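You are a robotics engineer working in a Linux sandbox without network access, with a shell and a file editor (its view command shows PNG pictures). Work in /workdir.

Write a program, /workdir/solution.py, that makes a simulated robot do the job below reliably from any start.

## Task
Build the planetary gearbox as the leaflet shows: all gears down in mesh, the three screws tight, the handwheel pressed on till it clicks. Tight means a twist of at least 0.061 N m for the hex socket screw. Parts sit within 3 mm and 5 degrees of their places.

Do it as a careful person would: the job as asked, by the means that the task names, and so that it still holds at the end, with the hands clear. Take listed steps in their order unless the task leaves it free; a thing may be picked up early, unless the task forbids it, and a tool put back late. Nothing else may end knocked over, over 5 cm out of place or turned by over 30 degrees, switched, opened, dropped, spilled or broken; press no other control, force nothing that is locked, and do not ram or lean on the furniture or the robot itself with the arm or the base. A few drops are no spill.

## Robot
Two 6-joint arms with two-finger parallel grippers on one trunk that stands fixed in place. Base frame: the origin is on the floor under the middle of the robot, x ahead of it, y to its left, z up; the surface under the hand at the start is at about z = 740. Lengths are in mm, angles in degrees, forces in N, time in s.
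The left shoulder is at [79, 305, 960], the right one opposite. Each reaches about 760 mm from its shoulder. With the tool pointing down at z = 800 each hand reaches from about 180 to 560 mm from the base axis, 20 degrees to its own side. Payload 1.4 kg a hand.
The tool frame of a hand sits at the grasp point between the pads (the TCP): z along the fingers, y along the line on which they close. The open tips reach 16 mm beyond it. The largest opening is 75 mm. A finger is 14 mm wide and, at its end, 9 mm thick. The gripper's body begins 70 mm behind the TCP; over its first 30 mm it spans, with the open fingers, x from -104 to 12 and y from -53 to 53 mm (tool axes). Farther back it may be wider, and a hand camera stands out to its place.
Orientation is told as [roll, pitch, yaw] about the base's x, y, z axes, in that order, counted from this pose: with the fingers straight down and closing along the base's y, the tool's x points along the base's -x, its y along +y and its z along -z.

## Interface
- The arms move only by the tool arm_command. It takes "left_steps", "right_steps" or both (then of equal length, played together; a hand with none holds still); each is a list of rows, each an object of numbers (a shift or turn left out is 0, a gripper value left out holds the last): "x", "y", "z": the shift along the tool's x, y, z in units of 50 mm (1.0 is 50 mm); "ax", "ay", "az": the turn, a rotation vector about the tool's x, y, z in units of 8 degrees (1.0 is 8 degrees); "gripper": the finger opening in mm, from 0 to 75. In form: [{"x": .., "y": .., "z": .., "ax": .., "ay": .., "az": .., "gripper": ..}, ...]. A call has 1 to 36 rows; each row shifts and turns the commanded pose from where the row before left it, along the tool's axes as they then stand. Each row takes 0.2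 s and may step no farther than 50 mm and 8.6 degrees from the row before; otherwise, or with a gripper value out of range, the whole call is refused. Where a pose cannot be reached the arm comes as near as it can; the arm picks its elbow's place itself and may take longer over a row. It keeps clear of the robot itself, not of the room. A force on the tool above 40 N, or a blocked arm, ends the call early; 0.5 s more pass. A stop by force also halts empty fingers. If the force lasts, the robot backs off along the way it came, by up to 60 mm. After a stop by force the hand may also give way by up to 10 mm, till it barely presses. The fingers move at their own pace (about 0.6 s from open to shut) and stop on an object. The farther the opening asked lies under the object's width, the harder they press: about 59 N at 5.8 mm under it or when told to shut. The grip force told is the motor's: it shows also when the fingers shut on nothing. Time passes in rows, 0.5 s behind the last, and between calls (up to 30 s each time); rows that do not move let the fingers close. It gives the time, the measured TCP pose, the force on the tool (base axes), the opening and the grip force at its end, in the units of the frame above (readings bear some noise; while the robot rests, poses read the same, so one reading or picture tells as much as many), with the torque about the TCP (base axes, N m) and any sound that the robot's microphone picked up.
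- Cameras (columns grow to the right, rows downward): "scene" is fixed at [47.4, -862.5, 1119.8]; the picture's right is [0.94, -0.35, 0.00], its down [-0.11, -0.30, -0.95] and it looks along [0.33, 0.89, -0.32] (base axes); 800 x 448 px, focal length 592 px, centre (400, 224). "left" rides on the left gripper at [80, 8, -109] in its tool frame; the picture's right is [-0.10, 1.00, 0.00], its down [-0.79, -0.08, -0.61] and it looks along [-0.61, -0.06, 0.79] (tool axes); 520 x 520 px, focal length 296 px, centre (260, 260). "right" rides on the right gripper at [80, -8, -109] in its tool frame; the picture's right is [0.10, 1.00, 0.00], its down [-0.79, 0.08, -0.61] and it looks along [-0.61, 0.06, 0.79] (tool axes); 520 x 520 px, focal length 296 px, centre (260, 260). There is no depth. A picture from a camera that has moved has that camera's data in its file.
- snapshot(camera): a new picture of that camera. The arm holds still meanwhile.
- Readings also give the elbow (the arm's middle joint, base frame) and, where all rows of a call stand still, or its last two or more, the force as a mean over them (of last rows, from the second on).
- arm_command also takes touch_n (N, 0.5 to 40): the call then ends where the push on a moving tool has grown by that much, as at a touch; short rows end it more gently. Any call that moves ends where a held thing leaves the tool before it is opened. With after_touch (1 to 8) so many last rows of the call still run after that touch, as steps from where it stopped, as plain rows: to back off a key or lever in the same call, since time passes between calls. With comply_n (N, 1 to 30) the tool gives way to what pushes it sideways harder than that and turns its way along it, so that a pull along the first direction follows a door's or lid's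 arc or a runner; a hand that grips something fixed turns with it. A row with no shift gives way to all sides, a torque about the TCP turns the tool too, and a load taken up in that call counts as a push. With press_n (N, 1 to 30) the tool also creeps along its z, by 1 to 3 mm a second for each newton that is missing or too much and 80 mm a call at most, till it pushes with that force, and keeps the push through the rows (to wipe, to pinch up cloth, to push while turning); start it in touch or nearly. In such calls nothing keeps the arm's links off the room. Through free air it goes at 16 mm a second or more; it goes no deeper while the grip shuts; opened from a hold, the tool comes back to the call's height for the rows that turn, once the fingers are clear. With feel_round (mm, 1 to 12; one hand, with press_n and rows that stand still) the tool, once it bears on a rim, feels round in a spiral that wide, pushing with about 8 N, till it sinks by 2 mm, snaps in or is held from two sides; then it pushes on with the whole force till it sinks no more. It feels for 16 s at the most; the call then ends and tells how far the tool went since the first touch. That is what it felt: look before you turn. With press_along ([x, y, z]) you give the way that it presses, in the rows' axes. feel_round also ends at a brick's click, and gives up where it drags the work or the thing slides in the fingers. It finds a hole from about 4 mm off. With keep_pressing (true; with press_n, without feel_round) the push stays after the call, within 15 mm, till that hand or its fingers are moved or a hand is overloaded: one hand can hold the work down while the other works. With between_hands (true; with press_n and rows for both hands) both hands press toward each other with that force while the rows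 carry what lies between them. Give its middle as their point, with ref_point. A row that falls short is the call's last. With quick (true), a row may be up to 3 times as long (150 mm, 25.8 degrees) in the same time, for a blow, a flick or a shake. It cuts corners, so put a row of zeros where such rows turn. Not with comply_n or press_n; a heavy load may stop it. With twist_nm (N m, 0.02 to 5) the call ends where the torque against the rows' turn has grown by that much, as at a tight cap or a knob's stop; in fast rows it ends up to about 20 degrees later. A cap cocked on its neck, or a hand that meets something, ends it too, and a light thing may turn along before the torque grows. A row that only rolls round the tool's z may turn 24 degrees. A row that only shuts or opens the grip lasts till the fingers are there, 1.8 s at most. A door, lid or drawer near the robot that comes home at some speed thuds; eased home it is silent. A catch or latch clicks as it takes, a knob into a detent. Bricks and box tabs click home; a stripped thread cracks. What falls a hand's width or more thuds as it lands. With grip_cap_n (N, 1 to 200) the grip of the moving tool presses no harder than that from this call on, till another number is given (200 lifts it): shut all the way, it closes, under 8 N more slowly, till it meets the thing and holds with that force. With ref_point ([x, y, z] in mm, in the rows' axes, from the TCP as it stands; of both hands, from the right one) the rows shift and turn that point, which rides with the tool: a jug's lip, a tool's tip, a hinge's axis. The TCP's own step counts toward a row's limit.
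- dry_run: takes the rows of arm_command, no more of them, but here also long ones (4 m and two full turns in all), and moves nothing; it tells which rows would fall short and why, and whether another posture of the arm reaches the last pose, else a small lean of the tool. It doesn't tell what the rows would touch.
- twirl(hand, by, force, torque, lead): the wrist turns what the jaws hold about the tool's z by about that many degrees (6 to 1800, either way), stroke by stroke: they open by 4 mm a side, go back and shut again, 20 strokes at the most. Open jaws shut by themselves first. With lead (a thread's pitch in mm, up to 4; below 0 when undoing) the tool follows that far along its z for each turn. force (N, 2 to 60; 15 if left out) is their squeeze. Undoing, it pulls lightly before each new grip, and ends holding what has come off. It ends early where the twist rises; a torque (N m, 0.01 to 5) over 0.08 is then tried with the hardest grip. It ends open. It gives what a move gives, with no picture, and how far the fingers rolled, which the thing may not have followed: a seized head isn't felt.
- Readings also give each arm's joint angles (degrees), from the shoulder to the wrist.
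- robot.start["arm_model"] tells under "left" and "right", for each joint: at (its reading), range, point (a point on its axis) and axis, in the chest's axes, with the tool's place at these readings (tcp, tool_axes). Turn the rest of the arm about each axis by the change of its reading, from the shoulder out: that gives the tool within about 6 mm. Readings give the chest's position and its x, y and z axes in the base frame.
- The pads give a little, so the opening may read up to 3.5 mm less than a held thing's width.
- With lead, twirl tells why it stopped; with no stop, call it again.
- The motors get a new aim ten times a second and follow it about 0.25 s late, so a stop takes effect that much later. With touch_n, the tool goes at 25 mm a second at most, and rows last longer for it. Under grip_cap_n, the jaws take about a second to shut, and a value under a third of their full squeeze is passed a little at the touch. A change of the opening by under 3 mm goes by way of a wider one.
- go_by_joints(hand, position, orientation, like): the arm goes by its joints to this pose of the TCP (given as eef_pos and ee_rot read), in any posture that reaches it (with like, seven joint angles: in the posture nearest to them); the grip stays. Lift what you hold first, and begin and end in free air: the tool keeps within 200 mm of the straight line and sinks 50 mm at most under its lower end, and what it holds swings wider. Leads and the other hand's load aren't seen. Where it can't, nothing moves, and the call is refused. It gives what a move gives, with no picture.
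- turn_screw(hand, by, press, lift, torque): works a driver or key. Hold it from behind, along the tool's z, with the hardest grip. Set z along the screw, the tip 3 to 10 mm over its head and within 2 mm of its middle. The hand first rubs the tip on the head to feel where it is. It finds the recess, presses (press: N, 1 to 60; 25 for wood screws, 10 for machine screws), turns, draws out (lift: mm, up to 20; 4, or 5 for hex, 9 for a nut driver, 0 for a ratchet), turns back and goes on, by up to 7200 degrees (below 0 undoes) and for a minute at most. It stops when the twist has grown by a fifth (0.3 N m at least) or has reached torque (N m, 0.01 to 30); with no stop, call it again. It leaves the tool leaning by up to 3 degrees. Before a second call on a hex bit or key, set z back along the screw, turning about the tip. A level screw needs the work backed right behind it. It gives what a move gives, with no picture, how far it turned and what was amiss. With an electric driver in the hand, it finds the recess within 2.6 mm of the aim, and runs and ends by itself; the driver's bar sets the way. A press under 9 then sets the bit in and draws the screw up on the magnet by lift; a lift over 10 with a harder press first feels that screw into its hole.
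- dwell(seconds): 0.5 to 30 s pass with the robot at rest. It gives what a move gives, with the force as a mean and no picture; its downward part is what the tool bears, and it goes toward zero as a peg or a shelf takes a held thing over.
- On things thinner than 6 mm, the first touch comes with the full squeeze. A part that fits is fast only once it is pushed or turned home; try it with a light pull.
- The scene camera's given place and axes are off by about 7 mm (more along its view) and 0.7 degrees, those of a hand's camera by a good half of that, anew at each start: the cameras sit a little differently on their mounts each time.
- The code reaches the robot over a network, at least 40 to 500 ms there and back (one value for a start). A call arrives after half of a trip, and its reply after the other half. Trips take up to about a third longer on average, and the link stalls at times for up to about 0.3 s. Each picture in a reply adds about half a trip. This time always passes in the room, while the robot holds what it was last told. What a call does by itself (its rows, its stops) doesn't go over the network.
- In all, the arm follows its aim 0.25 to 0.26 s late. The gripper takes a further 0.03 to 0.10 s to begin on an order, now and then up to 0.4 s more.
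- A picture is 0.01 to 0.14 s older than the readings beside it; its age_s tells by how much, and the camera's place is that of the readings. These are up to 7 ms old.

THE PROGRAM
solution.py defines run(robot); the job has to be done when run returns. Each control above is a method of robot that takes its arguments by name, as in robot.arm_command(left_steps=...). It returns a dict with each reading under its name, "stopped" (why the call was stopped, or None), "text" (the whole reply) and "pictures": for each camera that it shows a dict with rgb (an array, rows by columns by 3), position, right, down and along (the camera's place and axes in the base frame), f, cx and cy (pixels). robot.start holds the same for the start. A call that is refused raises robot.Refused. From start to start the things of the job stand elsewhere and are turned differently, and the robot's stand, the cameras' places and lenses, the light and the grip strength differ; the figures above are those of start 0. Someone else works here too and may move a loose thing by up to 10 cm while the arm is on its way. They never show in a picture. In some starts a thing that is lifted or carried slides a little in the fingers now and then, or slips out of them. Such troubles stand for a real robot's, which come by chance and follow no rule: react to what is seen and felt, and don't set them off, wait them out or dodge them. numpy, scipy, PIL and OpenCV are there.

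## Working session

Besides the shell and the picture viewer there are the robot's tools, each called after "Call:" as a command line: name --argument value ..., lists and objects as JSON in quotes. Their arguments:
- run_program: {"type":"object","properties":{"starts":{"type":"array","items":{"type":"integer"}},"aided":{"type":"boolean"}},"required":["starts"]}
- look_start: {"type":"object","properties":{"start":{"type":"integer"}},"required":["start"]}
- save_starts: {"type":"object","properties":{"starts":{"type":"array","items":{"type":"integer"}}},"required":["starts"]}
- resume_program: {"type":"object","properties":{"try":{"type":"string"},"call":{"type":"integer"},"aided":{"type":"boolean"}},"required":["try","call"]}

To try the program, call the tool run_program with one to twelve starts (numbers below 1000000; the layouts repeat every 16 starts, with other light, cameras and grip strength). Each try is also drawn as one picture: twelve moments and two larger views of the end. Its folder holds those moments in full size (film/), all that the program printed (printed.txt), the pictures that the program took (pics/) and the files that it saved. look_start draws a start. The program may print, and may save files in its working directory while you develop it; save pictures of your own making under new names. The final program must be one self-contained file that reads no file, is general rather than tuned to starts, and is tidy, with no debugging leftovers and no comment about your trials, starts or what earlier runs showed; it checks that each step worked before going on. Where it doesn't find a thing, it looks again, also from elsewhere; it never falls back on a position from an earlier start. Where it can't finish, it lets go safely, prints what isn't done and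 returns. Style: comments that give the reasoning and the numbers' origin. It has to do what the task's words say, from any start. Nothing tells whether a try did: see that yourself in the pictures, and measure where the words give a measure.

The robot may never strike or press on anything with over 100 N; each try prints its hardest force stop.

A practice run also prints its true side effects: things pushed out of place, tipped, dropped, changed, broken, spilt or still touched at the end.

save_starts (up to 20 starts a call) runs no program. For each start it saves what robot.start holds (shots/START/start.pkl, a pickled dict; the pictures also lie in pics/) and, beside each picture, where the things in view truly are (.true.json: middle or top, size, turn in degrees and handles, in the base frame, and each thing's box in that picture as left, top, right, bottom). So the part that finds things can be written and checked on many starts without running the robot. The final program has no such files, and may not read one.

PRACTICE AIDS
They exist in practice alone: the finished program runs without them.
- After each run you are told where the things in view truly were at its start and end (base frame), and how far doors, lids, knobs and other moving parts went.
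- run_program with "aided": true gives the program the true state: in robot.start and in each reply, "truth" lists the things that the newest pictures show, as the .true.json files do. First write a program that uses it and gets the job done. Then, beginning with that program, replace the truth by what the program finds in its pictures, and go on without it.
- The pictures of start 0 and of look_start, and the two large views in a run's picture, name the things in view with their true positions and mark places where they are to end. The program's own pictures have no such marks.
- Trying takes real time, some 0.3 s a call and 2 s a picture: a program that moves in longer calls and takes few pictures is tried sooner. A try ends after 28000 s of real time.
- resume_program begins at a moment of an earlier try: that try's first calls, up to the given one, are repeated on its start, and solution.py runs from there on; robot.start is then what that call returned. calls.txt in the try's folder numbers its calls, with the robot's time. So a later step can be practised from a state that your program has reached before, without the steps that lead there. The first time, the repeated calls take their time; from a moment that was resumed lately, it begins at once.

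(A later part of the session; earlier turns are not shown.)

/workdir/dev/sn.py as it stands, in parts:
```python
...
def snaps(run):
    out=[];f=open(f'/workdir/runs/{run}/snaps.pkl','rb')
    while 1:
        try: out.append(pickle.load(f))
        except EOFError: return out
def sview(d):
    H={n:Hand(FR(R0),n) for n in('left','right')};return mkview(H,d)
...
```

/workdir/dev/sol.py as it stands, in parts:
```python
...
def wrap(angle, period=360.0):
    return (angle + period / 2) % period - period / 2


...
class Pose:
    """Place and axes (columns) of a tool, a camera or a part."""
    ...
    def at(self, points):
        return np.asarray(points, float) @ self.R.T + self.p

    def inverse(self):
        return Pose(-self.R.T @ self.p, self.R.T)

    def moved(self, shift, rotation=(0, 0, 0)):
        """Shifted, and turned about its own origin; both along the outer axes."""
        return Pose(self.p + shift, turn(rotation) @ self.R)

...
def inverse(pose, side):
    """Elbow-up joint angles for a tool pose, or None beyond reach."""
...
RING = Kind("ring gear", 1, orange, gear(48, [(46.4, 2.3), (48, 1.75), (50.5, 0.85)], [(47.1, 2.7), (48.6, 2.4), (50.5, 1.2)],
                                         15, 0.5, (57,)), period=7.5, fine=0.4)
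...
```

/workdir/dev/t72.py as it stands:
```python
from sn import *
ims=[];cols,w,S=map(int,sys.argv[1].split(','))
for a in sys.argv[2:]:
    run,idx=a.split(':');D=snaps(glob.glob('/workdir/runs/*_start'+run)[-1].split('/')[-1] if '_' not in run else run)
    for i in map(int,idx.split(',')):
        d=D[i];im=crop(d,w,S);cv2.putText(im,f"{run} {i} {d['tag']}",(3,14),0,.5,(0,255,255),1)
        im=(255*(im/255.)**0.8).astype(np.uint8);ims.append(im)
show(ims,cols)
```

View /workdir/view/a.png

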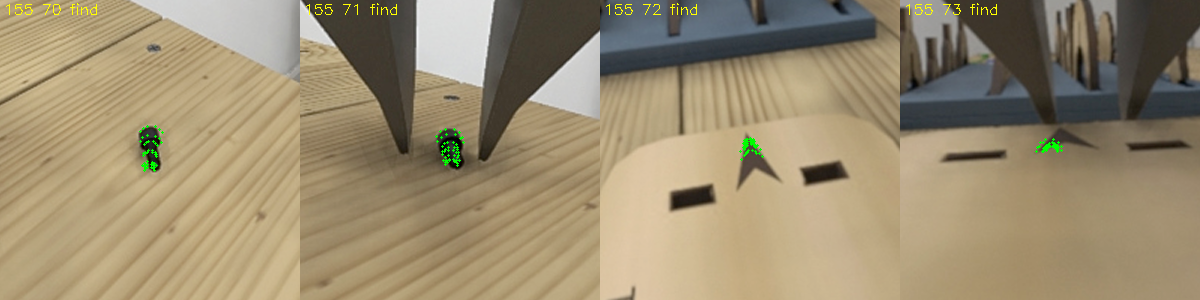

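```bash
cd /workdir; for s in 144 150 154 158 159; do echo "--- $s"; grep -n -B5 "^!!" runs/030_start$s/log.txt | grep -v "#" | cut -c1-130 | head -40; done
```

```text
--- 144
456- @ on [0.0 -0.4 35.3 0.3 0.1 0.8] [-1.7 3.8 8.1]
458- held [20.7 -0.0 16.9] [0.0 -0.0 0.0] 0.21 0.72 0.93 14.80
459- base [0.2 0.3 -1.6] 0.00 [0.1 0.0] 43 0
460- @ down [0.3 -0.7 35.3 0.5 0.1 0.9] [-1.7 3.8 8.1]
461:!! trouble the keeper did not go down
--
507- built keeper [-0.3 0.3 0.0] -0.02 0.86 1.00
508-== screw [442.0 -146.1 740.0] direct right 0 0.00 0.00 0.00 0.00 t 841.20
509-   judged lying screw [459.0 -152.2 740.0] 96.00 0.38 0.29 2.86 0.14 1
510- refind lying screw [17.4 -5.9 0.0] 76.23 0.49 1.00 False
512:!! trouble the lying screw is not where it was
--
692- @ on [-0.3 0.3 34.0 0.0 0.0 -0.3] [0.8 0.4 10.2]
694- base [0.1 0.4 -1.2] -0.00 [0.1 0.1] 57 0
695- keeper [-0.8 -0.1 26.5] 0.02 0.67 0.68
696- @ down [-0.6 -0.1 33.9 0.0 0.0 -0.5] [0.8 0.4 10.2]
697:!! trouble the screw did not go down
--
801- @ on [-0.4 0.1 33.8 -0.3 0.2 0.1] [1.2 0.6 9.6]
803- base [0.1 0.0 -0.9] -0.00 [0.2 0.0] 58 0
804- keeper [-0.8 -0.0 26.5] -0.05 0.68 0.72
805- @ down [-0.4 0.1 33.8 -0.3 0.2 0.0] [1.2 0.6 9.6]
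806:!! trouble the screw did not go down
--- 150
109- built bearing [-0.1 0.1 0.0] 0.00 0.82 1.00
110-== sun gear [529.3 -133.2 740.0] direct right 0 0.38 1.79 2.17 0.28 t 243.60
111- refind sun gear [-6.3 -12.7 0.0] 22.50 0.00 1.00 False
113:!! trouble the sun gear is not where it was
--
306- at grasp [-0.4 0.3 1.5]
307- shut 9.20 52.30 [0.2 -0.3 -0.8]
309- held [-0.2 50.0 19.1] [-0.2 -1.8 0.0] -0.23 0.91 0.76 9.20
310-  cut stopped in row 2 (right hand): the held thing left the tool; the commanded pose is now the measured one 
311:!! trouble stopped in row 2 (right hand): the held thing left the tool; the commanded pose is now the measured one
--- 154
182- built planet [-1.1 0.4 0.0] -0.82 0.96 1.00
183-== planet [475.8 148.1 740.0] direct left 0 0.00 0.00 0.27 0.00 t 349.60
184- refind planet [5.0 1.5 0.0] 1.67 0.00 1.00 False
186:!! trouble the planet is not where it was
--- 158
70- touch [0.1 1.0 0.1] [-0.3 -0.1 0.1] [-2.0 -1.0 7.2] 9.76 0
71- pegs 46.15 48.06 0.40
72- refind bearing [-6.2 1.1 0.0] 0.00 0.14 0.93 False
74:!! trouble the bearing is not where it was
--- 159
40-stock screw [323.0 -120.5 740.0] 0.22 0.00
41-== bearing [438.9 -92.0 752.0] direct right 0 0.00 0.01 0.01 0.00 t 100.20
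42- pegs 55.18 57.18 0.65
43- refind bearing [-10.3 3.5 0.0] 0.00 0.17 1.00 False
45:!! trouble the bearing is not where it was
```

```bash
cd /workdir; for s in 152 157; do echo "--- $s"; grep -n -B9 -A2 "cut" runs/030_start$s/log.txt | grep -v "#" | grep -v -E " base| keeper" | cut -c1-170 | head -60; done; grep -h "== tighten" runs/030_start*/log.txt | cut -c1-60 | tr '\n' ';'
```

```text
--- 152
1377-  regrip [1.4 0.4 0.3] 2.68 115.28 [0.0 -0.1 1.8] t 2451.20
1378-   stroke 1802.89 32.33 33.00  0.04 6.80 43.90
1382-  regrip [-1.6 -0.4 0.5] 3.38 115.27 [-0.1 -0.4 0.6] t 2464.80
1383:  cut stopped in row 1 (right hand): the force on the tool passed its limit at 40 N (the readings are from after the stop); the commanded pose is now the measured on
1384-!! trouble stopped in row 1 (right hand): the force on the tool passed its limit at 40 N (the readings are from after the stop); the commanded pose is now the measur
1385- spot [6.1 -1.8 -0.1] 0.89
--- 157
660-  regrip [0.1 -0.1 0.6] 5.51 3.08 [0.6 0.3 0.8] t 1500.60
664-  regrip [-0.2 -0.2 0.2] 5.13 3.11 [0.0 0.2 1.1] t 1510.30
668-  regrip [1.2 0.8 -0.6] 4.36 3.17 [1.0 0.1 0.6] t 1519.70
669:  cut stopped in row 1 (right hand): the force on the tool passed its limit at 40 N (the readings are from after the stop); the commanded pose is now the measured one
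670-!! trouble stopped in row 1 (right hand): the force on the tool passed its limit at 40 N (the readings are from after the stop); the commanded pose is now the measure
671- spot [4.9 1.5 0.6] 0.96
== tighten right 0 175 t 1553.60;== tighten right 0 77 t 1823.20;== tighten left 0 154 t 1477.00;== tighten right 0 154 t 769.40;== tighten right 0 210 t 1069.50;== tighten right 7 217 t 1348.70;== tighten left 0 161 t 1179.10;== tighten left 7 217 t 1461.40;== tighten left 0 203 t 1693.00;== tighten right 0 196 t 757.00;== tighten right 0 133 t 1021.40;== tighten right 7 189 t 1318.10;== tighten right 0 147 t 946.20;== tighten right 0 175 t 1242.30;== tighten right 0 49 t 1492.30;== tighten right 0 217 t 736.20;== tighten left 7 217 t 784.60;== tighten left 0 217 t 1284.10;== tighten right 0 196 t 1005.70;== tighten right 0 49 t 1247.10;== tighten right -7 42 t 1840.50;== tighten right -7 42 t 2497.90;== tighten left 0 217 t 563.20;== tighten right 0 217 t 741.30;== tighten right 7 217 t 1302.80;== tighten right 0 154 t 847.90;== tighten right 0 210 t 1174.60;== tighten right 7 217 t 1447.20;== tighten right 7 217 t 1565.10;== tighten right 7 217 t 1765.10;== tighten right 7 217 t 1969.60;== tighten right 7 217 t 2174.10;== tighten right 7 217 t 2376.00;== tighten right 0 175 t 808.10;== tighten right 0 196 t 1097.10;== tighten right 7 217 t 1350.30;== tighten right 0 154 t 774.10;== tighten left 0 182 t 676.50;== tighten right 0 210 t 1067.60;
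```

```bash
cd /workdir; cat dev/t71.py; python3 dev/t71.py screw 030 | cut -c1-170 | awk 'NR<=90'
```

```text
import re,glob,sys
num=lambda s:[float(x) for x in re.findall(r'-?\d+\.?\d*',s)]
kind=sys.argv[1]
for f in sorted(sum([glob.glob(f'/workdir/runs/{p}*/log.txt') for p in sys.argv[2:]],[])):
    L=open(f).read().split('\n')
    for i,l in enumerate(L):
        if re.match(f'== {kind} .* direct',l):
            seg=[]
            for m in L[i+1:]:
                seg.append(m)
                if m.startswith(('==','!!')): break
            out=[]
            for m in seg:
                if m.startswith(' @ in'): n=num(m);out.append('| in(%.1f,%.1f) %.1f'%(n[0],n[1],n[2]))
                elif m.startswith((' @ on',' @ rock',' @ lower ')): n=num(m);out.append('%s%.1f'%({'on':'','rocked':'r','lower':'L'}[m.split()[1]],n[2]))
                elif 'SLID' in m: out.append('SLID%.1f'%num(m)[0])
                elif m.startswith(' built'): n=num(m);out.append('B(%.1f,%.1f) %.2f'%(n[0],n[1],n[4]))
                elif m.endswith('after'): out.append('#'+m.split()[1])
            print(f.split('/')[3].replace('_start',':'),l.split(']')[1].split()[1][0],l.split(']')[1].split()[2],' '.join(out)[:400],seg[-1][:50] if seg[-1].startswith('!!') else '')
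030:144 r 0  !! trouble the lying screw is not where it was
030:144 l 0 | in(0.1,-0.1) 34.5 33.8 | in(0.3,-0.2) 34.5 33.7 | in(0.3,-0.6) 34.7 33.8 | in(-1.4,0.3) 30.0 27.9 #93 B(-1.2,0.6) 0.96 
030:144 r 0 | in(0.2,0.4) 34.5 34.0 | in(-0.0,-0.7) 34.7 34.3 | in(-0.1,-0.7) 34.5 34.0 | in(-0.7,0.3) 34.5 34.0 | in(0.6,0.5) 34.7 34.3 | in(-0.3,0.8) 34.6 34.1 | in(-0.
030:144 r 0 | in(0.3,0.0) 34.2 33.8 | in(-1.4,-0.2) 34.3 33.8 | in(0.4,-0.6) 34.3 33.8 | in(-0.7,0.1) 34.2 33.7 | in(0.4,0.3) 34.3 33.9 | in(-0.0,0.7) 34.2 33.8 | in(-1.7
030:144 r 0 | in(1.0,0.1) 34.6 34.2 | in(-0.3,-1.1) 29.4 28.4 #134 B(-1.8,-0.4) 0.92 
030:145 r 0 | in(-0.0,0.7) 29.3 28.5 #65 B(-1.0,-0.3) 0.92 
030:145 r 0 | in(-0.0,0.6) 29.9 28.2 #71 B(-0.7,-0.2) 0.93 
030:145 r 0 | in(0.8,0.9) 34.8 34.4 | in(-0.9,-0.3) 29.2 28.3 #82 B(-0.8,-0.4) 0.97 
030:147 r 0 | in(0.2,0.6) 35.2 34.1 | in(-0.2,0.2) 35.5 34.3 | in(-0.4,-0.7) 35.3 34.5 | in(-0.4,0.4) 35.3 34.4 | in(0.6,0.5) 35.2 34.2 | in(-0.3,1.3) 35.5 34.2 | in(-0.5
030:147 r 0 | in(1.1,0.6) 34.2 33.2 | in(-0.4,-0.3) 34.1 32.9 | in(0.1,-0.4) 34.3 33.0 | in(-0.2,0.7) 34.3 33.0 | in(1.0,-0.7) 34.3 33.1 | in(-0.5,1.0) 34.3 32.9 | in(-1.
030:147 l 0 | in(-0.1,-0.3) 34.3 33.1 | in(-1.0,-0.2) 34.3 33.4 | in(0.0,-0.3) 34.3 33.2 | in(-0.5,-0.2) 34.1 33.4 | in(0.2,-0.1) 34.2 33.2 | in(0.2,0.7) 34.1 33.2 | in(-
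030:147 l 0 | in(-0.2,0.1) 33.4 32.8 | in(-1.3,0.3) 29.4 27.0 #112 B(-1.2,0.5) 0.97 
030:147 l 0 | in(0.0,0.2) 29.5 28.3 #122 B(-1.0,0.6) 0.95 
030:149 l 0 | in(0.5,-0.4) 35.1 28.3 #66 B(-1.0,0.6) 0.94 
030:149 r 0 | in(1.2,0.8) 35.1 34.6 | in(0.1,-0.3) 35.1 34.6 | in(-0.2,-0.1) 34.9 34.5 | in(-0.5,-0.9) 29.5 28.9 #75 B(-1.4,-0.4) 0.88 
030:149 r 0 | in(0.9,0.7) 33.9 33.3 | in(0.2,-0.1) 33.7 33.3 | in(-1.0,-1.1) 29.7 27.3 #83 B(-1.6,-0.5) 0.95 
030:150 r 0 | in(0.7,-0.4) 30.0 28.4 #72 B(-0.8,-0.3) 0.85 
030:150 r 0 | in(-0.7,-0.3) 29.2 28.9 #78 B(-1.0,-0.6) 0.94 
030:151 l 0 | in(-0.1,-0.2) 30.5 27.3 #69 B(-1.7,0.4) 0.87 
030:151 r -7 SLID2.6 SLID2.1 | in(-1.1,0.2) 29.2 27.1 #75 B(-1.1,-1.1) 0.94 
030:151 l 0 | in(-0.3,1.3) 30.1 27.6 #81 B(-0.1,0.2) 0.97 
030:152 r 0 | in(-0.2,-0.6) 29.2 28.7 #93 B(-0.4,-0.5) 0.95 
030:152 r 0 | in(0.2,0.8) 29.6 28.9 #99 B(-0.3,-0.2) 0.91 
030:152 r -7 | in(-0.5,0.0) 29.5 28.1 #105 B(-0.9,-0.1) 0.98 
030:154 r 0 | in(0.9,0.5) 34.6 33.4 | in(-0.0,-0.7) 29.5 27.6 #62 B(-1.2,-0.6) 0.85 
030:154 r 0 | in(1.4,0.1) 34.7 33.6 | in(-0.2,-0.7) 28.9 27.4 #69 B(-0.2,-0.2) 0.96 
030:154 r -7 | in(-0.9,0.3) 29.6 27.3 #75 B(-1.1,-0.8) 0.95 
030:155 l 0 | in(0.1,-0.4) 36.3 27.4 #61 B(-1.3,0.4) 0.97 
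030:155 r 0 | in(0.9,0.0) 30.8 26.3 #67 B(-1.1,-0.5) 0.96 
030:157 r 0 | in(0.5,-0.1) 29.4 27.8 #69 B(-0.7,-0.3) 0.90 
030:157 r 0 | in(0.9,-0.5) 31.0 29.3 #76 B(-0.5,-0.3) 0.91 
030:157 r 0 | in(0.2,0.6) 31.7 30.5 30.3 #82 B(0.8,-0.2) 0.62 
030:158 r 0 | in(0.2,-0.3) 29.6 28.1 #67 B(-0.6,-0.4) 0.85 
030:158 r 0 | in(0.5,0.1) 28.8 28.0 #73 B(-1.1,-0.6) 0.91 
030:158 r 0 | in(-0.9,0.4) 33.4 32.9 | in(0.6,0.2) 33.5 28.1 #80 B(-1.1,-0.5) 0.96 
030:159 l 0 | in(0.4,0.6) 28.9 26.5 #63 B(-0.8,0.2) 0.96 
030:159 r 0 | in(1.1,0.3) 34.1 33.4 | in(-1.1,-0.7) 29.4 28.3 #70 B(-1.4,-0.6) 0.95 
030:159 r 0 | in(1.1,-0.5) 31.7 27.5 #76 B(-1.2,-0.7) 0.93 
```

```bash
cd /workdir; python3 dev/t71.py "ring gear" 030 029 027 | cut -c1-260; python3 dev/t71.py keeper 030 | cut -c1-200;  python3 dev/t71.py handwheel 030 | cut -c1-200
```

```text
027:114 r 0 | in(-1.1,0.4) 15.6 8.9 #62 B(-1.0,1.2) 0.92 
027:118 r 0 | in(0.9,-0.1) 23.6 23.2 r22.9 | in(0.1,-0.8) 23.5 23.2 r9.8 #84 B(-0.4,1.6) 0.90 
027:121 r 0 | in(-0.8,0.4) 26.9 24.5 r11.6 #98 B(-1.2,-0.8) 0.93 
027:122 l 0 SLID3.4 SLID3.9 | in(-0.1,-0.2) 23.5 22.2 r22.2 SLID3.5 | in(0.8,0.6) 24.6 22.7 r20.1 SLID3.3 | in(0.1,0.5) 16.0 10.9 #101 B(-1.0,-1.0) 0.92 
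029:132 r 0 | in(-1.4,0.9) 22.9 22.5 r8.8 #49 B(-2.0,-0.7) 0.92 
029:140 l 0 | in(-0.0,-0.1) 16.7 7.5 #56 B(-0.9,1.5) 0.91 
030:144 l 0 | in(-0.7,-0.1) 24.6 22.6 r21.0 | in(1.8,1.3) 23.0 19.6 r16.2 | in(2.6,1.3) 20.2 17.2 16.6 r16.3 | in(-1.7,-1.4) 30.2 28.8 r28.1 | in(0.6,-0.6) 19.6 17.9 17.3 r16.5 #54 B(1.3,-4.2) 0.77 
030:145 r 0 | in(-2.1,-0.4) 17.1 11.2 #53 B(-0.8,1.1) 0.92 
030:147 l 0 | in(0.0,0.3) 16.6 9.2 #51 B(0.2,1.7) 0.91 
030:149 l 0 | in(-0.5,-0.3) 17.2 8.3 #54 B(-0.8,1.7) 0.91 
030:150 r 0  !! trouble stopped in row 2 (right hand): the held
030:150 r 0 | in(-0.2,-0.7) 24.8 24.7 r20.0 | in(-0.3,-0.4) 20.9 19.5 r18.2 | in(2.8,-1.6) 22.5 21.3 r19.8 | in(-1.2,0.7) 17.2 10.2 #54 B(-1.2,1.2) 0.91 
030:151 l 0 | in(0.3,-1.2) 29.3 18.2 17.3 r17.4 | in(-0.0,-1.2) 19.2 17.8 17.4 r17.6 | in(0.2,-0.8) 30.4 18.1 17.1 r17.0 #52 B(-2.0,-1.2) 0.93 
030:152 r -7 | in(0.6,1.5) 26.2 26.2 r26.2 | in(0.3,-0.2) 26.6 26.5 r24.9 | in(-1.5,0.1) 27.2 27.4 r27.3 | in(-1.3,1.1) 24.7 24.4 r24.3 | in(3.2,0.7) 23.4 23.3 r23.0 | in(0.0,-0.1) 27.2 27.4 r27.5 | in(-1.0,-0.5) 26.6 26.7 r26.7 | in(0.4,-0.7) 26.9 26.9 r27.2 
030:152 r -7 | in(-0.3,-0.7) 17.9 9.2 #81 B(0.1,0.0) 0.92 
030:154 l 0 SLID2.6 SLID4.6 | in(1.1,-1.2) 21.2 7.8 #49 B(-1.4,0.3) 0.92 
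030:155 l 0 | in(0.0,-0.7) 24.7 22.7 r11.2 #45 B(-1.0,-0.9) 0.91 
030:157 r 0 | in(-0.1,0.3) 16.6 7.8 #52 B(-1.6,-0.5) 0.91 
030:158 r 0 | in(0.6,-0.1) 24.6 23.6 r10.9 #53 B(-1.9,-0.6) 0.92 
030:159 l 0 | in(0.3,0.4) 15.4 8.0 #51 B(0.0,-1.4) 0.92 
030:144 l 0 | in(-0.3,0.8) 38.5 37.8 | in(0.8,0.9) 38.7 37.8 | in(0.8,-0.0) 46.7 46.7 | in(0.2,-0.1) 37.5 36.9 | in(1.0,-0.4) 37.3 36.8 | in(-0.4,2.4) 35.7 32.9 | in(-0.3,-1.2) 37.1 36.2 | in(-0.6,-1.
030:144 l 0 | in(-0.7,1.3) 36.8 26.6 #77 B(-0.3,0.3) 0.86 
030:145 r -7 | in(-0.5,0.6) 28.1 25.9 #59 B(-0.3,0.1) 0.89 
030:147 l 0 | in(-0.2,-0.7) 38.8 38.3 | in(-0.0,0.0) 26.4 25.2 #58 B(0.5,-0.3) 0.85 
030:149 r 0 | in(-0.4,-0.5) 26.9 25.8 #60 B(0.0,0.1) 0.85 
030:150 r 0 | in(0.8,-0.7) 26.0 25.7 #60 B(0.3,-0.1) 0.88 
030:151 l 0 | in(0.2,-0.0) 38.5 38.2 | in(-0.2,-0.0) 38.6 38.1 | in(0.7,-0.6) 38.6 38.1 | in(-0.7,0.7) 38.4 38.1 | in(0.6,-0.3) 38.4 38.1 | in(0.3,1.5) 26.5 25.1 #63 B(0.2,-0.2) 0.87 
030:152 r 0 | in(0.5,-0.3) 26.4 26.2 #87 B(0.0,-0.4) 0.88 
030:154 r 0 | in(-0.2,0.0) 26.7 25.2 #55 B(0.2,-0.2) 0.87 
030:155 l 0 | in(-0.1,-0.6) 38.4 28.0 #55 B(-0.1,0.5) 0.87 
030:157 r 0 | in(0.0,0.3) 38.0 37.9 | in(-0.1,-0.1) 26.5 25.3 #63 B(-0.2,0.3) 0.86 
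030:158 r 0 | in(0.1,1.3) 37.9 38.0 | in(-0.4,-0.9) 38.1 38.1 | in(1.1,-0.0) 26.1 25.3 #61 B(0.0,-0.3) 0.86 
030:159 l 0 | in(-0.7,0.7) 25.9 25.0 #57 B(-0.3,0.1) 0.86 
030:144 r 0 | in(0.4,1.0) 49.0 48.5 | in(0.1,-0.1) 49.1 48.6 | in(-0.5,-0.6) 43.9 38.9 #224 B(0.4,0.6) 0.98 
030:145 r 0 | in(-0.1,-0.1) 42.9 38.7 #150 B(0.0,0.1) 0.98 
030:147 l 0 | in(1.0,-0.7) 48.9 47.8 | in(-1.6,1.8) 40.5 38.3 #182 B(-0.4,0.1) 0.97 
030:149 r 0 | in(-1.0,-0.7) 43.9 39.1 #143 B(-0.2,0.5) 0.98 
030:150 r 0 | in(0.0,0.0) 43.3 38.8 #190 B(-0.5,-0.2) 0.98 
030:151 l 0 | in(0.1,0.1) 43.7 37.9 #147 B(0.4,-0.1) 0.98 
030:152 r -14 | in(0.7,-0.0) 43.7 38.7 #257 B(0.8,-0.2) 0.98 
030:154 r 0 | in(1.4,0.9) 48.9 47.7 | in(-1.0,-0.3) 44.3 38.0 #149 B(0.7,0.8) 0.98 
030:158 r 0 | in(-0.2,-1.1) 43.6 38.3 #138 B(-0.1,-0.0) 0.98 
030:159 r 14 | in(0.0,-0.0) 49.7 48.4 | in(-1.9,-0.4) 44.3 38.7 #140 B(0.5,1.0) 0.96 
```

```bash
cd /workdir; python3 dev/t71.py planet 030 | cut -c1-200; python3 dev/t71.py "sun gear" 030 | cut -c1-160;  python3 dev/t71.py bearing 030 | cut -c1-160 | awk -F'|' 'NF>2'
```

```text
030:144 r -7 | in(-1.5,0.3) 17.5 16.8 r10.6 #31 B(-0.7,-0.4) 0.97 
030:144 l 0 | in(-0.0,-0.7) 18.0 16.7 r16.8 | in(-1.5,0.5) 15.5 10.3 #38 B(0.3,-0.2) 0.96 
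030:144 l 0 | in(-0.8,0.4) 13.1 10.3 #44 B(0.3,-0.5) 0.95 
030:145 r 0 | in(-0.8,0.4) 13.2 10.1 #31 B(-1.5,0.1) 0.96 
030:145 l 14 | in(-0.6,0.2) 14.9 8.1 #37 B(-1.4,-0.2) 0.94 
030:145 r 0 | in(0.4,0.8) 17.9 10.9 #47 B(-0.5,-0.2) 0.97 
030:147 l 0 SLID2.9 | in(-1.2,-0.6) 23.0 10.4 #32 B(-1.1,-0.1) 0.97 
030:147 l 0 | in(0.8,0.6) 18.8 17.7 r17.4 | in(-1.4,-0.0) 12.2 10.7 #39 B(0.0,-0.1) 0.96 
030:147 l -7 | in(-0.7,0.6) 16.1 10.1 #45 B(-0.5,-0.1) 0.97 
030:149 l 0 | in(-1.7,0.3) 12.0 10.7 #36 B(-0.7,-0.3) 0.96 
030:149 l 0 | in(-1.1,-0.2) 17.6 10.7 #42 B(-0.3,-0.7) 0.96 
030:149 l 0 | in(0.8,-0.6) 18.4 17.5 r10.9 #48 B(-0.2,0.5) 0.96 
030:150 r -7 | in(-0.6,0.6) 16.7 16.3 r10.2 #28 B(-0.1,0.2) 0.98 
030:150 l 7 | in(0.9,-2.0) 17.9 16.2 r16.3 | in(-0.7,-0.8) 17.9 10.0 #35 B(-0.7,0.1) 0.95 
030:150 l 7 | in(-0.3,-0.5) 23.9 23.3 r22.1 | in(-1.9,0.7) 12.9 9.1 #42 B(-1.1,-0.1) 0.95 
030:151 l 0 SLID4.4 SLID3.7 | in(-1.0,-0.3) 13.2 9.9 #32 B(-1.1,0.4) 0.97 
030:151 l 0 | in(-1.0,0.5) 12.7 10.3 #38 B(-0.2,-0.3) 0.96 
030:151 l 0 | in(-0.3,0.1) 13.0 9.9 #44 B(0.3,0.3) 0.97 
030:152 r -7 | in(-0.3,-0.2) 11.4 10.7 #34 B(-0.5,0.0) 0.97 
030:152 r -7 | in(-0.2,-0.6) 15.2 14.8 r14.4 | in(-2.6,-0.2) 20.1 20.4 r20.2 | in(-2.4,-0.9) 15.3 15.0 r14.6 | in(-2.5,0.0) 19.6 19.7 r15.8 | in(-0.5,-0.1) 19.8 19.8 r15.1 #48 B(-0.3,-0.7) 0.97 
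030:152 r -7 | in(-0.0,0.2) 11.8 10.6 #58 B(-0.0,0.2) 0.97 
030:154 l 0 | in(-0.2,0.3) 12.9 9.2 #30 B(-1.1,0.4) 0.96 
030:154 l 0  !! trouble the planet is not where it was
030:154 l 0 | in(-1.1,0.3) 13.0 10.2 #37 B(-0.5,0.5) 0.96 
030:154 l 0 | in(0.1,0.3) 14.1 9.6 #43 B(-0.6,-0.1) 0.96 
030:155 l 0 | in(-1.0,-0.1) 14.2 9.3 #27 B(-1.1,-0.2) 0.96 
030:155 l 0 | in(-1.0,-0.1) 12.7 9.8 #33 B(0.3,-0.1) 0.96 
030:155 l 0 | in(-1.4,-0.7) 15.2 9.9 #39 B(-0.5,-0.4) 0.95 
030:157 l 0 | in(-0.4,-0.6) 16.4 8.7 #29 B(-0.6,0.7) 0.97 
030:157 l 7 | in(-0.3,0.9) 23.5 22.3 r15.1 | in(-1.3,0.3) 14.5 8.2 #36 B(-1.5,-0.3) 0.95 
030:157 r 0 | in(0.3,0.1) 13.6 9.2 #46 B(-0.2,0.7) 0.96 
030:158 r 0 | in(-0.2,-0.7) 12.0 10.4 #31 B(-0.7,0.2) 0.97 
030:158 r 0 | in(1.0,0.2) 17.5 16.6 r10.6 #37 B(-0.3,0.6) 0.97 
030:158 r 0 | in(-0.6,0.3) 12.6 11.0 #47 B(-0.2,0.6) 0.97 
030:159 l 0 | in(-0.4,-0.2) 12.5 9.3 #33 B(-1.3,-0.0) 0.96 
030:159 l 0 | in(-0.6,-0.2) 12.0 9.7 #39 B(-0.1,-0.9) 0.97 
030:159 l 0 | in(-0.6,-0.0) 13.4 9.6 #45 B(-0.6,0.6) 0.97 
030:144 r 0 | in(-0.1,-0.6) 15.8 10.5 #25 B(-0.5,-0.1) 0.93 
030:145 r 0 | in(0.1,0.6) 16.4 10.9 #21 B(-0.5,-0.4) 0.95 
030:147 l 0 | in(-0.8,0.6) 16.3 12.1 #26 B(-0.3,0.2) 0.94 
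030:149 r 0 | in(-0.2,-0.6) 17.0 10.7 #30 B(-0.7,0.1) 0.93 
030:150 r 0  !! trouble the sun gear is not where it was
030:150 r 0 | in(0.6,-0.4) 16.0 10.5 #22 B(-0.9,0.1) 0.92 
030:151 r 0 | in(0.2,-0.0) 15.9 10.1 #26 B(-0.9,-0.0) 0.92 
030:152 r 0 | in(0.6,0.2) 16.2 11.4 #28 B(-0.6,-0.1) 0.94 
030:154 r 0 | in(-0.1,-0.4) 16.2 10.0 #24 B(-0.7,-0.2) 0.93 
030:155 r 0 | in(1.6,0.1) 17.5 9.4 #21 B(-0.6,-0.3) 0.94 
030:157 r 7 | in(0.5,-0.5) 16.8 9.7 #23 B(-0.8,0.0) 0.93 
030:158 r 0 | in(1.2,-0.7) 15.4 10.1 #25 B(-0.8,-0.1) 0.94 
030:159 r 0 | in(0.4,0.3) 17.8 10.7 #27 B(-0.7,0.0) 0.93 
030:144 r 0 | in(0.1,0.9) 29.0 28.5 | in(-1.2,-1.5) 22.7 11.0 #6 B(-0.2,0.1) 0.72 
030:144 r 0 | in(-0.0,1.2) 28.2 27.8 | in(0.8,-0.5) 28.2 27.8 | in(-1.5,-0.4) 23.3 10.8 #14 B(-0.4,0.2) 0.75 
030:147 r 0 | in(1.5,-0.3) 28.7 27.8 | in(-1.2,-0.8) 25.6 10.9 #6 B(-0.9,-0.0) 0.71 
030:147 r 0 | in(0.8,-0.8) 29.0 27.2 | in(0.2,-0.4) 28.7 27.4 | in(-1.1,-0.6) 23.5 9.8 #14 B(0.1,0.1) 0.82 
030:149 r 0 | in(0.5,-0.0) 29.0 28.4 | in(-0.6,-0.6) 24.5 11.1 #6 B(-0.2,0.3) 0.67 
030:149 r 0 | in(-0.1,-0.9) 28.3 27.9 | in(0.7,-0.1) 28.3 28.0 | in(-1.4,-0.6) 23.8 10.4 #14 B(-0.8,-0.0) 0.73 
030:149 r 0 | in(-0.0,1.1) 29.1 28.4 | in(-1.0,-0.7) 23.6 10.8 #24 B(-0.0,0.0) 0.72 
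030:151 r 0 | in(1.1,1.0) 28.3 27.6 | in(-0.5,-0.2) 27.5 10.9 #6 B(-0.2,-0.0) 0.72 
030:151 r 0 | in(0.6,0.1) 28.1 27.3 | in(-0.2,-0.4) 28.1 27.0 | in(-0.3,-0.1) 22.9 9.6 #14 B(-0.3,-0.2) 0.73 
030:151 r -7 | in(1.6,0.4) 28.2 27.4 | in(-1.3,-0.2) 25.0 10.0 #20 B(-0.1,-0.1) 0.82 
030:152 r -7 | in(0.2,-0.1) 28.2 28.2 | in(-0.3,-0.4) 22.2 10.7 #22 B(0.2,0.1) 0.86 
030:154 r 0 | in(-0.1,-0.5) 28.9 27.9 | in(-1.2,0.1) 26.6 11.4 #6 B(-0.4,-0.1) 0.67 
030:154 r 0 | in(0.2,-0.2) 28.4 27.3 | in(-1.2,-0.4) 23.8 9.9 #13 B(-0.6,-0.2) 0.66 
030:154 r 0 | in(-0.0,-0.7) 28.7 27.6 | in(-1.5,-0.7) 23.7 10.2 #18 B(-0.4,-0.0) 0.77 
030:157 r 0 | in(1.6,0.0) 27.9 26.6 | in(-0.9,0.2) 28.1 26.7 | in(0.3,-0.5) 25.6 11.0 #13 B(-0.4,0.0) 0.66 
030:159 r 7 | in(-0.1,0.7) 29.4 28.5 | in(-1.1,0.7) 29.2 28.5 L27.5 | in(0.3,-0.0) 23.8 9.9 #8 B(-0.3,0.1) 0.76 
030:159 r 0 | in(1.6,0.5) 29.3 28.4 | in(-0.8,0.1) 23.2 10.9 #15 B(-0.3,0.1) 0.72 
```

```bash
cd /workdir; cp -r src src_030; for s in 151 152; do awk '/^== ring gear/{c++} c==1' runs/030_start$s/log.txt | grep -E "held|@ (trial|in|rock)|shut|SLID|!!|built ring" | head -28 | cut -c1-110; done
```

```text
 shut 9.10 51.40 [-2.9 1.6 0.9]
   # 47 held
 held [-1.6 49.6 17.3] [4.6 -0.5 -0.0] -1.88 0.83 0.78 9.10
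   # 48 held
 held [0.2 47.3 17.2] [-1.7 -2.3 0.0] 1.87 0.42 0.77 9.10
   # 49 held
 held [0.2 47.9 17.2] [-1.8 -1.7 0.0] 1.88 0.43 0.78 9.10
 @ trial [1.1 -0.2 32.4 -0.2 -0.1 0.2] [0.4 0.8 0.6 -0.7 0.0 0.0]
 @ in [0.3 -1.2 29.3 -0.2 0.3 0.2] [0.4 -0.4 4.6] aside [0.0 0.0 0.0] 0 0 0.40
 @ rocked [0.4 -2.2 17.4 -0.8 -0.0 0.1] [1.9 0.4 14.1]
   # 50 held
 held [0.2 48.1 17.2] [-1.8 -1.5 0.0] 1.88 0.52 0.78 8.90
 @ in [-0.0 -1.2 19.2 -1.5 0.1 0.2] [1.3 -1.5 2.8] aside [-0.2 0.5 0.0] -0.40 0 0.40
 @ rocked [-1.0 -2.1 17.6 -1.6 0.0 -0.2] [0.9 -0.9 13.6]
   # 51 held
 held [-0.0 48.9 17.2] [-1.5 -0.6 0.0] 1.88 0.52 0.78 9.10
 @ in [0.2 -0.8 30.4 -2.7 0.3 0.3] [0.6 -2.3 6.9] aside [-0.4 1.0 0.0] 0 -0.40 0.40
 @ rocked [-1.1 -2.7 17.0 -3.1 0.4 0.2] [0.8 -0.6 14.5]
 built ring gear [-2.0 -1.2 0.0] -1.70 0.93 0.92
 shut 15.00 51.20 [-1.0 0.4 0.4]
   # 55 held
 held [23.9 -0.1 16.3] [0.1 0.4 -0.0] 0.38 0.97 0.93 15.00
   # 56 held
 held [23.9 -0.1 16.3] [-0.0 0.1 -0.0] -0.24 0.91 0.93 14.90
   # 57 held
 held [23.9 -0.1 16.3] [0.0 0.0 0.0] 0.10 0.89 0.93 14.90
 @ trial [-0.1 0.4 53.7 0.5 0.3 0.2] [0.4 0.9 0.0 -0.0 0.0 0.0]
 @ in [0.2 -0.0 38.5 0.4 0.1 -0.0] [0.2 -0.1 8.1] aside [0.0 0.0 0.0] 0 0 0.40
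 shut 8.90 50.70 [-0.3 -0.3 -0.3]
   # 61 held
 held [0.0 -48.4 19.0] [-0.5 3.0 -0.0] 1.87 0.71 0.75 8.90
   # 62 held
 held [0.5 -48.4 19.1] [-0.5 0.1 -0.0] 0.52 0.72 0.76 8.90
   # 63 held
 held [0.5 -48.4 19.1] [0.0 -0.0 0.0] -0.62 0.72 0.75 8.90
 @ trial [0.0 -0.1 28.6 -0.8 -0.1 -0.3] [0.4 0.6 0.4 -0.5 0.0 0.0]
 @ in [0.6 1.5 26.2 -0.2 -0.3 0.3] [0.2 -0.7 11.4] aside [0.0 0.0 0.0] 0 0 0.40
 @ rocked [0.5 1.8 26.2 -0.8 -0.1 0.2] [1.6 -0.3 8.4]
   # 64 held
 held [0.6 -48.8 19.1] [-0.2 -0.4 -0.0] -1.06 0.75 0.76 8.90
 @ in [0.3 -0.2 26.6 -0.5 -0.2 0.2] [1.6 -1.6 11.5] aside [-0.3 -0.7 0.0] -0.40 0 1.40
 @ rocked [0.4 0.0 24.9 -0.9 -0.0 0.0] [2.7 -0.8 6.9]
   # 65 held
 held [0.9 -49.9 19.1] [-0.3 -1.1 -0.0] -1.87 0.69 0.76 8.90
 @ in [-1.5 0.1 27.2 -0.2 -0.4 0.1] [-1.1 -0.3 13.4] aside [-0.6 -0.6 0.0] 0 -0.40 2.40
 @ rocked [-0.7 -0.7 27.3 -0.4 0.4 -0.0] [1.1 -0.3 10.3]
   # 66 held
 held [1.6 -50.3 19.2] [-0.7 -0.3 -0.0] -1.87 0.82 0.77 8.90
 @ in [-1.3 1.1 24.7 2.1 -0.5 -0.0] [0.1 -0.2 8.5] aside [0.1 -0.8 0.0] -0.80 0 3.40
 @ rocked [-1.6 1.1 24.3 2.0 -0.5 -0.3] [2.0 -0.9 9.2]
   # 67 held
 held [1.1 -50.4 19.1] [0.6 -0.2 -0.0] 0.62 0.69 0.76 8.90
 @ in [3.2 0.7 23.4 0.9 0.2 0.5] [0.5 -0.6 8.1] aside [0.4 -1.3 0.0] 0.70 0 0.00
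 @ rocked [3.3 0.5 23.0 0.7 0.4 0.4] [2.8 0.7 8.9]
   # 68 held
 held [0.4 -51.4 19.1] [0.6 -1.0 0.0] -0.47 0.66 0.77 9.10
```

```bash
cd /workdir/dev; cat > t77.py <<'E'
from sn import *
import time
for run,idx in [('151',[47,48,49]),('152',[61,62,63,66,68]),('144',[48,49,50,51,52]),('150',[48,49,50,51]),('154',[46,47,48]),('145',[50,51,52])]:
    D=snaps('030_start'+run)
    for i in idx:
        d=D[i]
        if d['kind']!='ring gear' or d['tag']!='held': continue
        v=sview(d);p=Pose(*d['pose']);T=v.tool
        grip=T.at([0,0,8])
        def fit(depth=0,ax=0,ay=0,any_yaw=True):
            q=Pose(grip).moved([0,0,-depth],T.R@[ax,ay,0])@Pose(-grip)@p
            return RING.fit(v,q,6,[],any_yaw)
        t=time.time();a=fit(any_yaw=False);b=fit();t=time.time()-t
        print(run,i,f'{a.score:.2f} yaw {b.score:.2f} ({wrap(b.yaw-p.yaw,7.5):.1f})','depth',' '.join(f'{fit(z).score:.2f}' for z in(-4,-2,2,4,6,8)),'ax',' '.join(f'{fit(ax=z).score:.2f}' for z in(-6,-3,3,6)),'ay',' '.join(f'{fit(ay=z).score:.2f}' for z in(-6,-3,3,6)),(T.inverse()@b).p,f'{t:.2f}')
E
python3 t77.py
```

```text
151 47 0.85 yaw 0.85 (-1.5) depth 0.63 0.73 0.95 0.95 0.84 0.72 ax 0.43 0.59 0.87 0.68 ay 0.60 0.69 0.87 0.73 [-1.51 49.91 17.26] 0.98
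151 48 0.43 yaw 0.43 (0.1) depth 0.30 0.36 0.48 0.55 0.63 0.75 ax 0.15 0.30 0.58 0.75 ay 0.32 0.38 0.48 0.57 [ 0.19 47.37 17.24] 1.06
151 49 0.43 yaw 0.42 (-3.4) depth 0.32 0.37 0.49 0.56 0.63 0.75 ax 0.17 0.32 0.59 0.75 ay 0.34 0.40 0.46 0.57 [ 0.53 48.95 17.24] 0.97
152 61 0.71 yaw 0.71 (0.8) depth 0.56 0.63 0.82 0.92 0.97 0.92 ax 0.80 0.93 0.53 0.41 ay 0.60 0.64 0.80 0.83 [  0.23 -48.37  19.06] 0.85
152 62 0.72 yaw 0.72 (0.0) depth 0.55 0.64 0.82 0.92 0.95 0.89 ax 0.75 0.91 0.52 0.38 ay 0.58 0.63 0.80 0.82 [  0.52 -48.34  19.1 ] 0.77
152 63 0.72 yaw 0.72 (0.0) depth 0.56 0.64 0.82 0.91 0.95 0.90 ax 0.76 0.91 0.54 0.42 ay 0.59 0.64 0.80 0.82 [  0.54 -48.38  19.1 ] 0.82
152 66 0.82 yaw 0.82 (0.1) depth 0.64 0.71 0.91 0.95 0.89 0.78 ax 0.71 0.90 0.62 0.48 ay 0.67 0.73 0.87 0.84 [  1.64 -50.29  19.22] 0.78
152 68 0.66 yaw 0.66 (-0.0) depth 0.56 0.61 0.72 0.77 0.80 0.79 ax 0.69 0.75 0.53 0.43 ay 0.56 0.61 0.76 0.87 [  0.46 -51.42  19.08] 0.85
144 48 0.77 yaw 0.77 (0.1) depth 0.62 0.70 0.87 0.91 0.85 0.73 ax 0.66 0.84 0.56 0.40 ay 0.59 0.68 0.82 0.69 [  1.31 -48.95  17.14] 0.84
144 49 0.78 yaw 0.78 (-0.2) depth 0.61 0.69 0.87 0.91 0.84 0.72 ax 0.65 0.83 0.54 0.38 ay 0.58 0.66 0.82 0.69 [  1.78 -49.21  17.14] 0.85
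144 50 0.75 yaw 0.75 (-1.0) depth 0.58 0.65 0.84 0.88 0.84 0.74 ax 0.63 0.81 0.52 0.38 ay 0.55 0.63 0.85 0.77 [  2.87 -50.21  17.14] 0.87
144 51 0.50 yaw 0.50 (2.4) depth 0.45 0.47 0.51 0.52 0.57 0.60 ax 0.55 0.52 0.41 0.28 ay 0.36 0.42 0.53 0.73 [  1.71 -52.6   17.15] 0.87
144 52 0.48 yaw 0.48 (2.3) depth 0.43 0.46 0.49 0.50 0.55 0.59 ax 0.53 0.48 0.39 0.26 ay 0.34 0.40 0.50 0.68 [  1.79 -52.51  17.15] 0.89
150 48 0.92 yaw 0.92 (0.0) depth 0.73 0.82 0.93 0.81 0.69 0.64 ax 0.44 0.66 0.68 0.68 ay 0.66 0.80 0.80 0.68 [-0.14 50.3  19.45] 0.88
150 49 0.88 yaw 0.88 (-0.0) depth 0.73 0.81 0.88 0.80 0.67 0.62 ax 0.45 0.67 0.66 0.64 ay 0.67 0.79 0.76 0.65 [-0.73 50.27 19.45] 0.99
150 50 0.88 yaw 0.88 (-0.1) depth 0.73 0.82 0.88 0.79 0.68 0.63 ax 0.46 0.67 0.66 0.65 ay 0.66 0.80 0.76 0.66 [-0.74 50.08 19.45] 0.85
150 51 0.55 yaw 0.55 (-1.2) depth 0.55 0.58 0.64 0.67 0.67 0.67 ax 0.37 0.49 0.62 0.56 ay 0.45 0.53 0.74 0.86 [ 1.12 49.11 19.44] 0.83
154 46 0.92 yaw 0.92 (0.0) depth 0.73 0.84 0.90 0.81 0.72 0.62 ax 0.47 0.68 0.71 0.67 ay 0.63 0.74 0.88 0.73 [-6.38 51.22 17.95] 0.80
154 47 0.70 yaw 0.70 (0.8) depth 0.54 0.61 0.77 0.82 0.82 0.76 ax 0.36 0.48 0.78 0.63 ay 0.47 0.56 0.90 0.88 [-4.02 51.54 17.94] 0.83
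154 48 0.80 yaw 0.79 (-0.1) depth 0.63 0.72 0.82 0.80 0.73 0.66 ax 0.44 0.60 0.73 0.63 ay 0.48 0.61 0.89 0.74 [-3.77 52.86 20.55] 0.83
145 50 0.89 yaw 0.89 (0.1) depth 0.69 0.78 0.96 0.91 0.77 0.68 ax 0.42 0.61 0.77 0.68 ay 0.66 0.76 0.86 0.71 [ 0.33 49.86 18.05] 1.32
145 51 0.85 yaw 0.85 (0.1) depth 0.65 0.75 0.93 0.93 0.81 0.68 ax 0.41 0.59 0.81 0.65 ay 0.64 0.73 0.85 0.70 [ 1.01 49.68 18.05] 1.52
145 52 0.85 yaw 0.85 (0.1) depth 0.65 0.75 0.93 0.92 0.80 0.69 ax 0.40 0.58 0.80 0.66 ay 0.63 0.73 0.85 0.70 [ 1.31 49.38 18.05] 1.33
```

```bash
cd /workdir; for s in 152 144 151 145 150 154 159; do echo $s;  awk '/^== ring gear/{c++} /^== keeper/{c=0} c>=1' runs/030_start$s/log.txt | grep -E "^==|touch|refind|shut|at grasp" | head -14 | cut -c1-110; done; cd dev; python3 t72.py 3,330,400 152:59,60,61
```

```text
152
== ring gear [256.6 19.0 740.0] direct right -7 0.37 1.26 1.64 0.00 t 539.00
 refind ring gear [0.3 -1.2 0.0] -0.31 0.92 0.87 False
 touch [-0.9 0.8 8.2] [-0.1 -0.5 0.4] [-1.1 -2.1 9.3] 10.33 6.10
 refind ring gear [1.5 -0.1 0.0] 1.10 0.65 0.78 False
 at grasp [-1.2 2.2 -2.0]
 at grasp [-0.5 0.0 1.0]
 shut 8.90 50.70 [-0.3 -0.3 -0.3]
== ring gear [282.4 14.1 740.0] direct right -7 0.26 0.81 1.06 0.00 t 773.60
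 refind ring gear [-0.0 -2.0 0.0] 1.81 0.90 0.88 False
 touch [0.2 1.0 3.9] [0.3 -0.5 -0.2] [-2.2 -3.3 8.2] 10.37 6.18
 refind ring gear [1.1 2.9 0.0] 1.25 0.91 0.78 False
 at grasp [-1.5 2.9 -2.0]
 at grasp [0.2 -1.3 4.5]
 at grasp [-0.2 -1.1 4.6]
144
== ring gear [315.2 166.1 740.0] direct left 0 0.00 0.15 0.15 0.00 t 459.40
 refind ring gear [0.1 0.2 0.0] 6.25 0.93 0.87 False
 touch [-0.1 0.1 0.3] [0.3 -0.1 -0.3] [-1.2 1.7 9.2] 8.52 0
 refind ring gear [-0.1 1.3 0.0] 0.18 0.82 0.77 False
 at grasp [-0.6 1.2 -2.0]
 shut 9.00 59.20 [-1.5 -1.8 0.7]
151
== ring gear [376.7 196.6 740.0] direct left 0 0.00 0.08 0.08 0.00 t 459.50
 refind ring gear [-0.4 -1.0 0.0] -0.10 0.96 0.88 False
 touch [0.6 -0.0 0.8] [0.1 -0.1 0.0] [-0.8 0.7 8.1] 9.14 0
 refind ring gear [-0.8 -0.7 0.0] -0.00 0.82 0.81 False
 at grasp [-1.3 -1.4 -2.0]
 shut 9.10 51.40 [-2.9 1.6 0.9]
145
== ring gear [349.3 61.1 740.0] direct right 0 0.00 0.14 0.14 0.00 t 499.80
 refind ring gear [1.2 1.1 0.0] 0.86 0.88 0.88 False
 touch [-0.7 0.7 5.1] [0.4 0.3 -0.3] [-1.0 -2.2 7.2] 10.73 2.86
 refind ring gear [-0.1 0.8 0.0] -0.43 0.86 0.77 False
 at grasp [-2.2 -2.1 -2.0]
 at grasp [-0.7 0.3 1.1]
 shut 9.30 51.00 [0.2 -0.2 -0.1]
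150
== ring gear [288.2 78.8 740.0] direct right 0 0.00 0.39 0.39 0.00 t 546.40
 refind ring gear [1.1 1.2 0.0] -0.05 0.79 0.89 False
 touch [0.4 1.4 6.2] [0.5 0.1 0.0] [-1.2 -2.2 7.0] 10.53 3.84
 refind ring gear [-0.3 0.9 0.0] -0.45 0.85 0.79 False
 at grasp [-4.1 -1.9 -2.0]
 at grasp [-0.4 0.3 1.5]
 shut 9.20 52.30 [0.2 -0.3 -0.8]
== ring gear [302.2 53.8 740.0] direct right 0 0.00 0.39 0.39 0.00 t 639.50
 refind ring gear [0.7 0.2 0.0] 0.41 0.82 0.87 False
 touch [0.6 0.8 5.5] [0.2 -0.0 0.1] [-1.0 -1.4 7.7] 10.32 3.18
 refind ring gear [0.5 1.1 0.0] -0.39 0.85 0.78 False
 at grasp [-3.0 -1.7 -2.0]
 at grasp [-1.0 1.0 1.7]
 shut 9.20 52.10 [-1.1 -0.7 -1.3]
154
== ring gear [343.5 152.7 740.0] direct left 0 0.00 0.07 0.07 0.00 t 518.90
 refind ring gear [0.5 -2.0 0.0] 0.80 0.92 0.92 False
 touch [0.2 -0.4 -1.9] [-0.0 0.0 -0.1] [-0.3 0.2 6.8] 8.98 0
 refind ring gear [-0.6 -1.1 0.0] 0.24 0.94 0.81 False
 at grasp [0.8 -0.5 -2.0]
 shut 10.40 57.00 [0.4 0.5 0.0]
159
== ring gear [337.0 245.7 740.0] direct left 0 0.00 0.03 0.06 0.00 t 540.90
 refind ring gear [-1.4 -1.4 0.0] -0.91 0.97 0.89 False
 touch [-0.1 -0.0 -1.4] [0.1 -0.0 0.1] [-1.3 0.6 8.7] 8.46 0
 refind ring gear [-1.0 -1.1 0.0] 0.62 0.95 0.77 False
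 at grasp [0.8 -0.9 -2.0]
 shut 9.50 56.40 [0.7 0.8 1.4]
```

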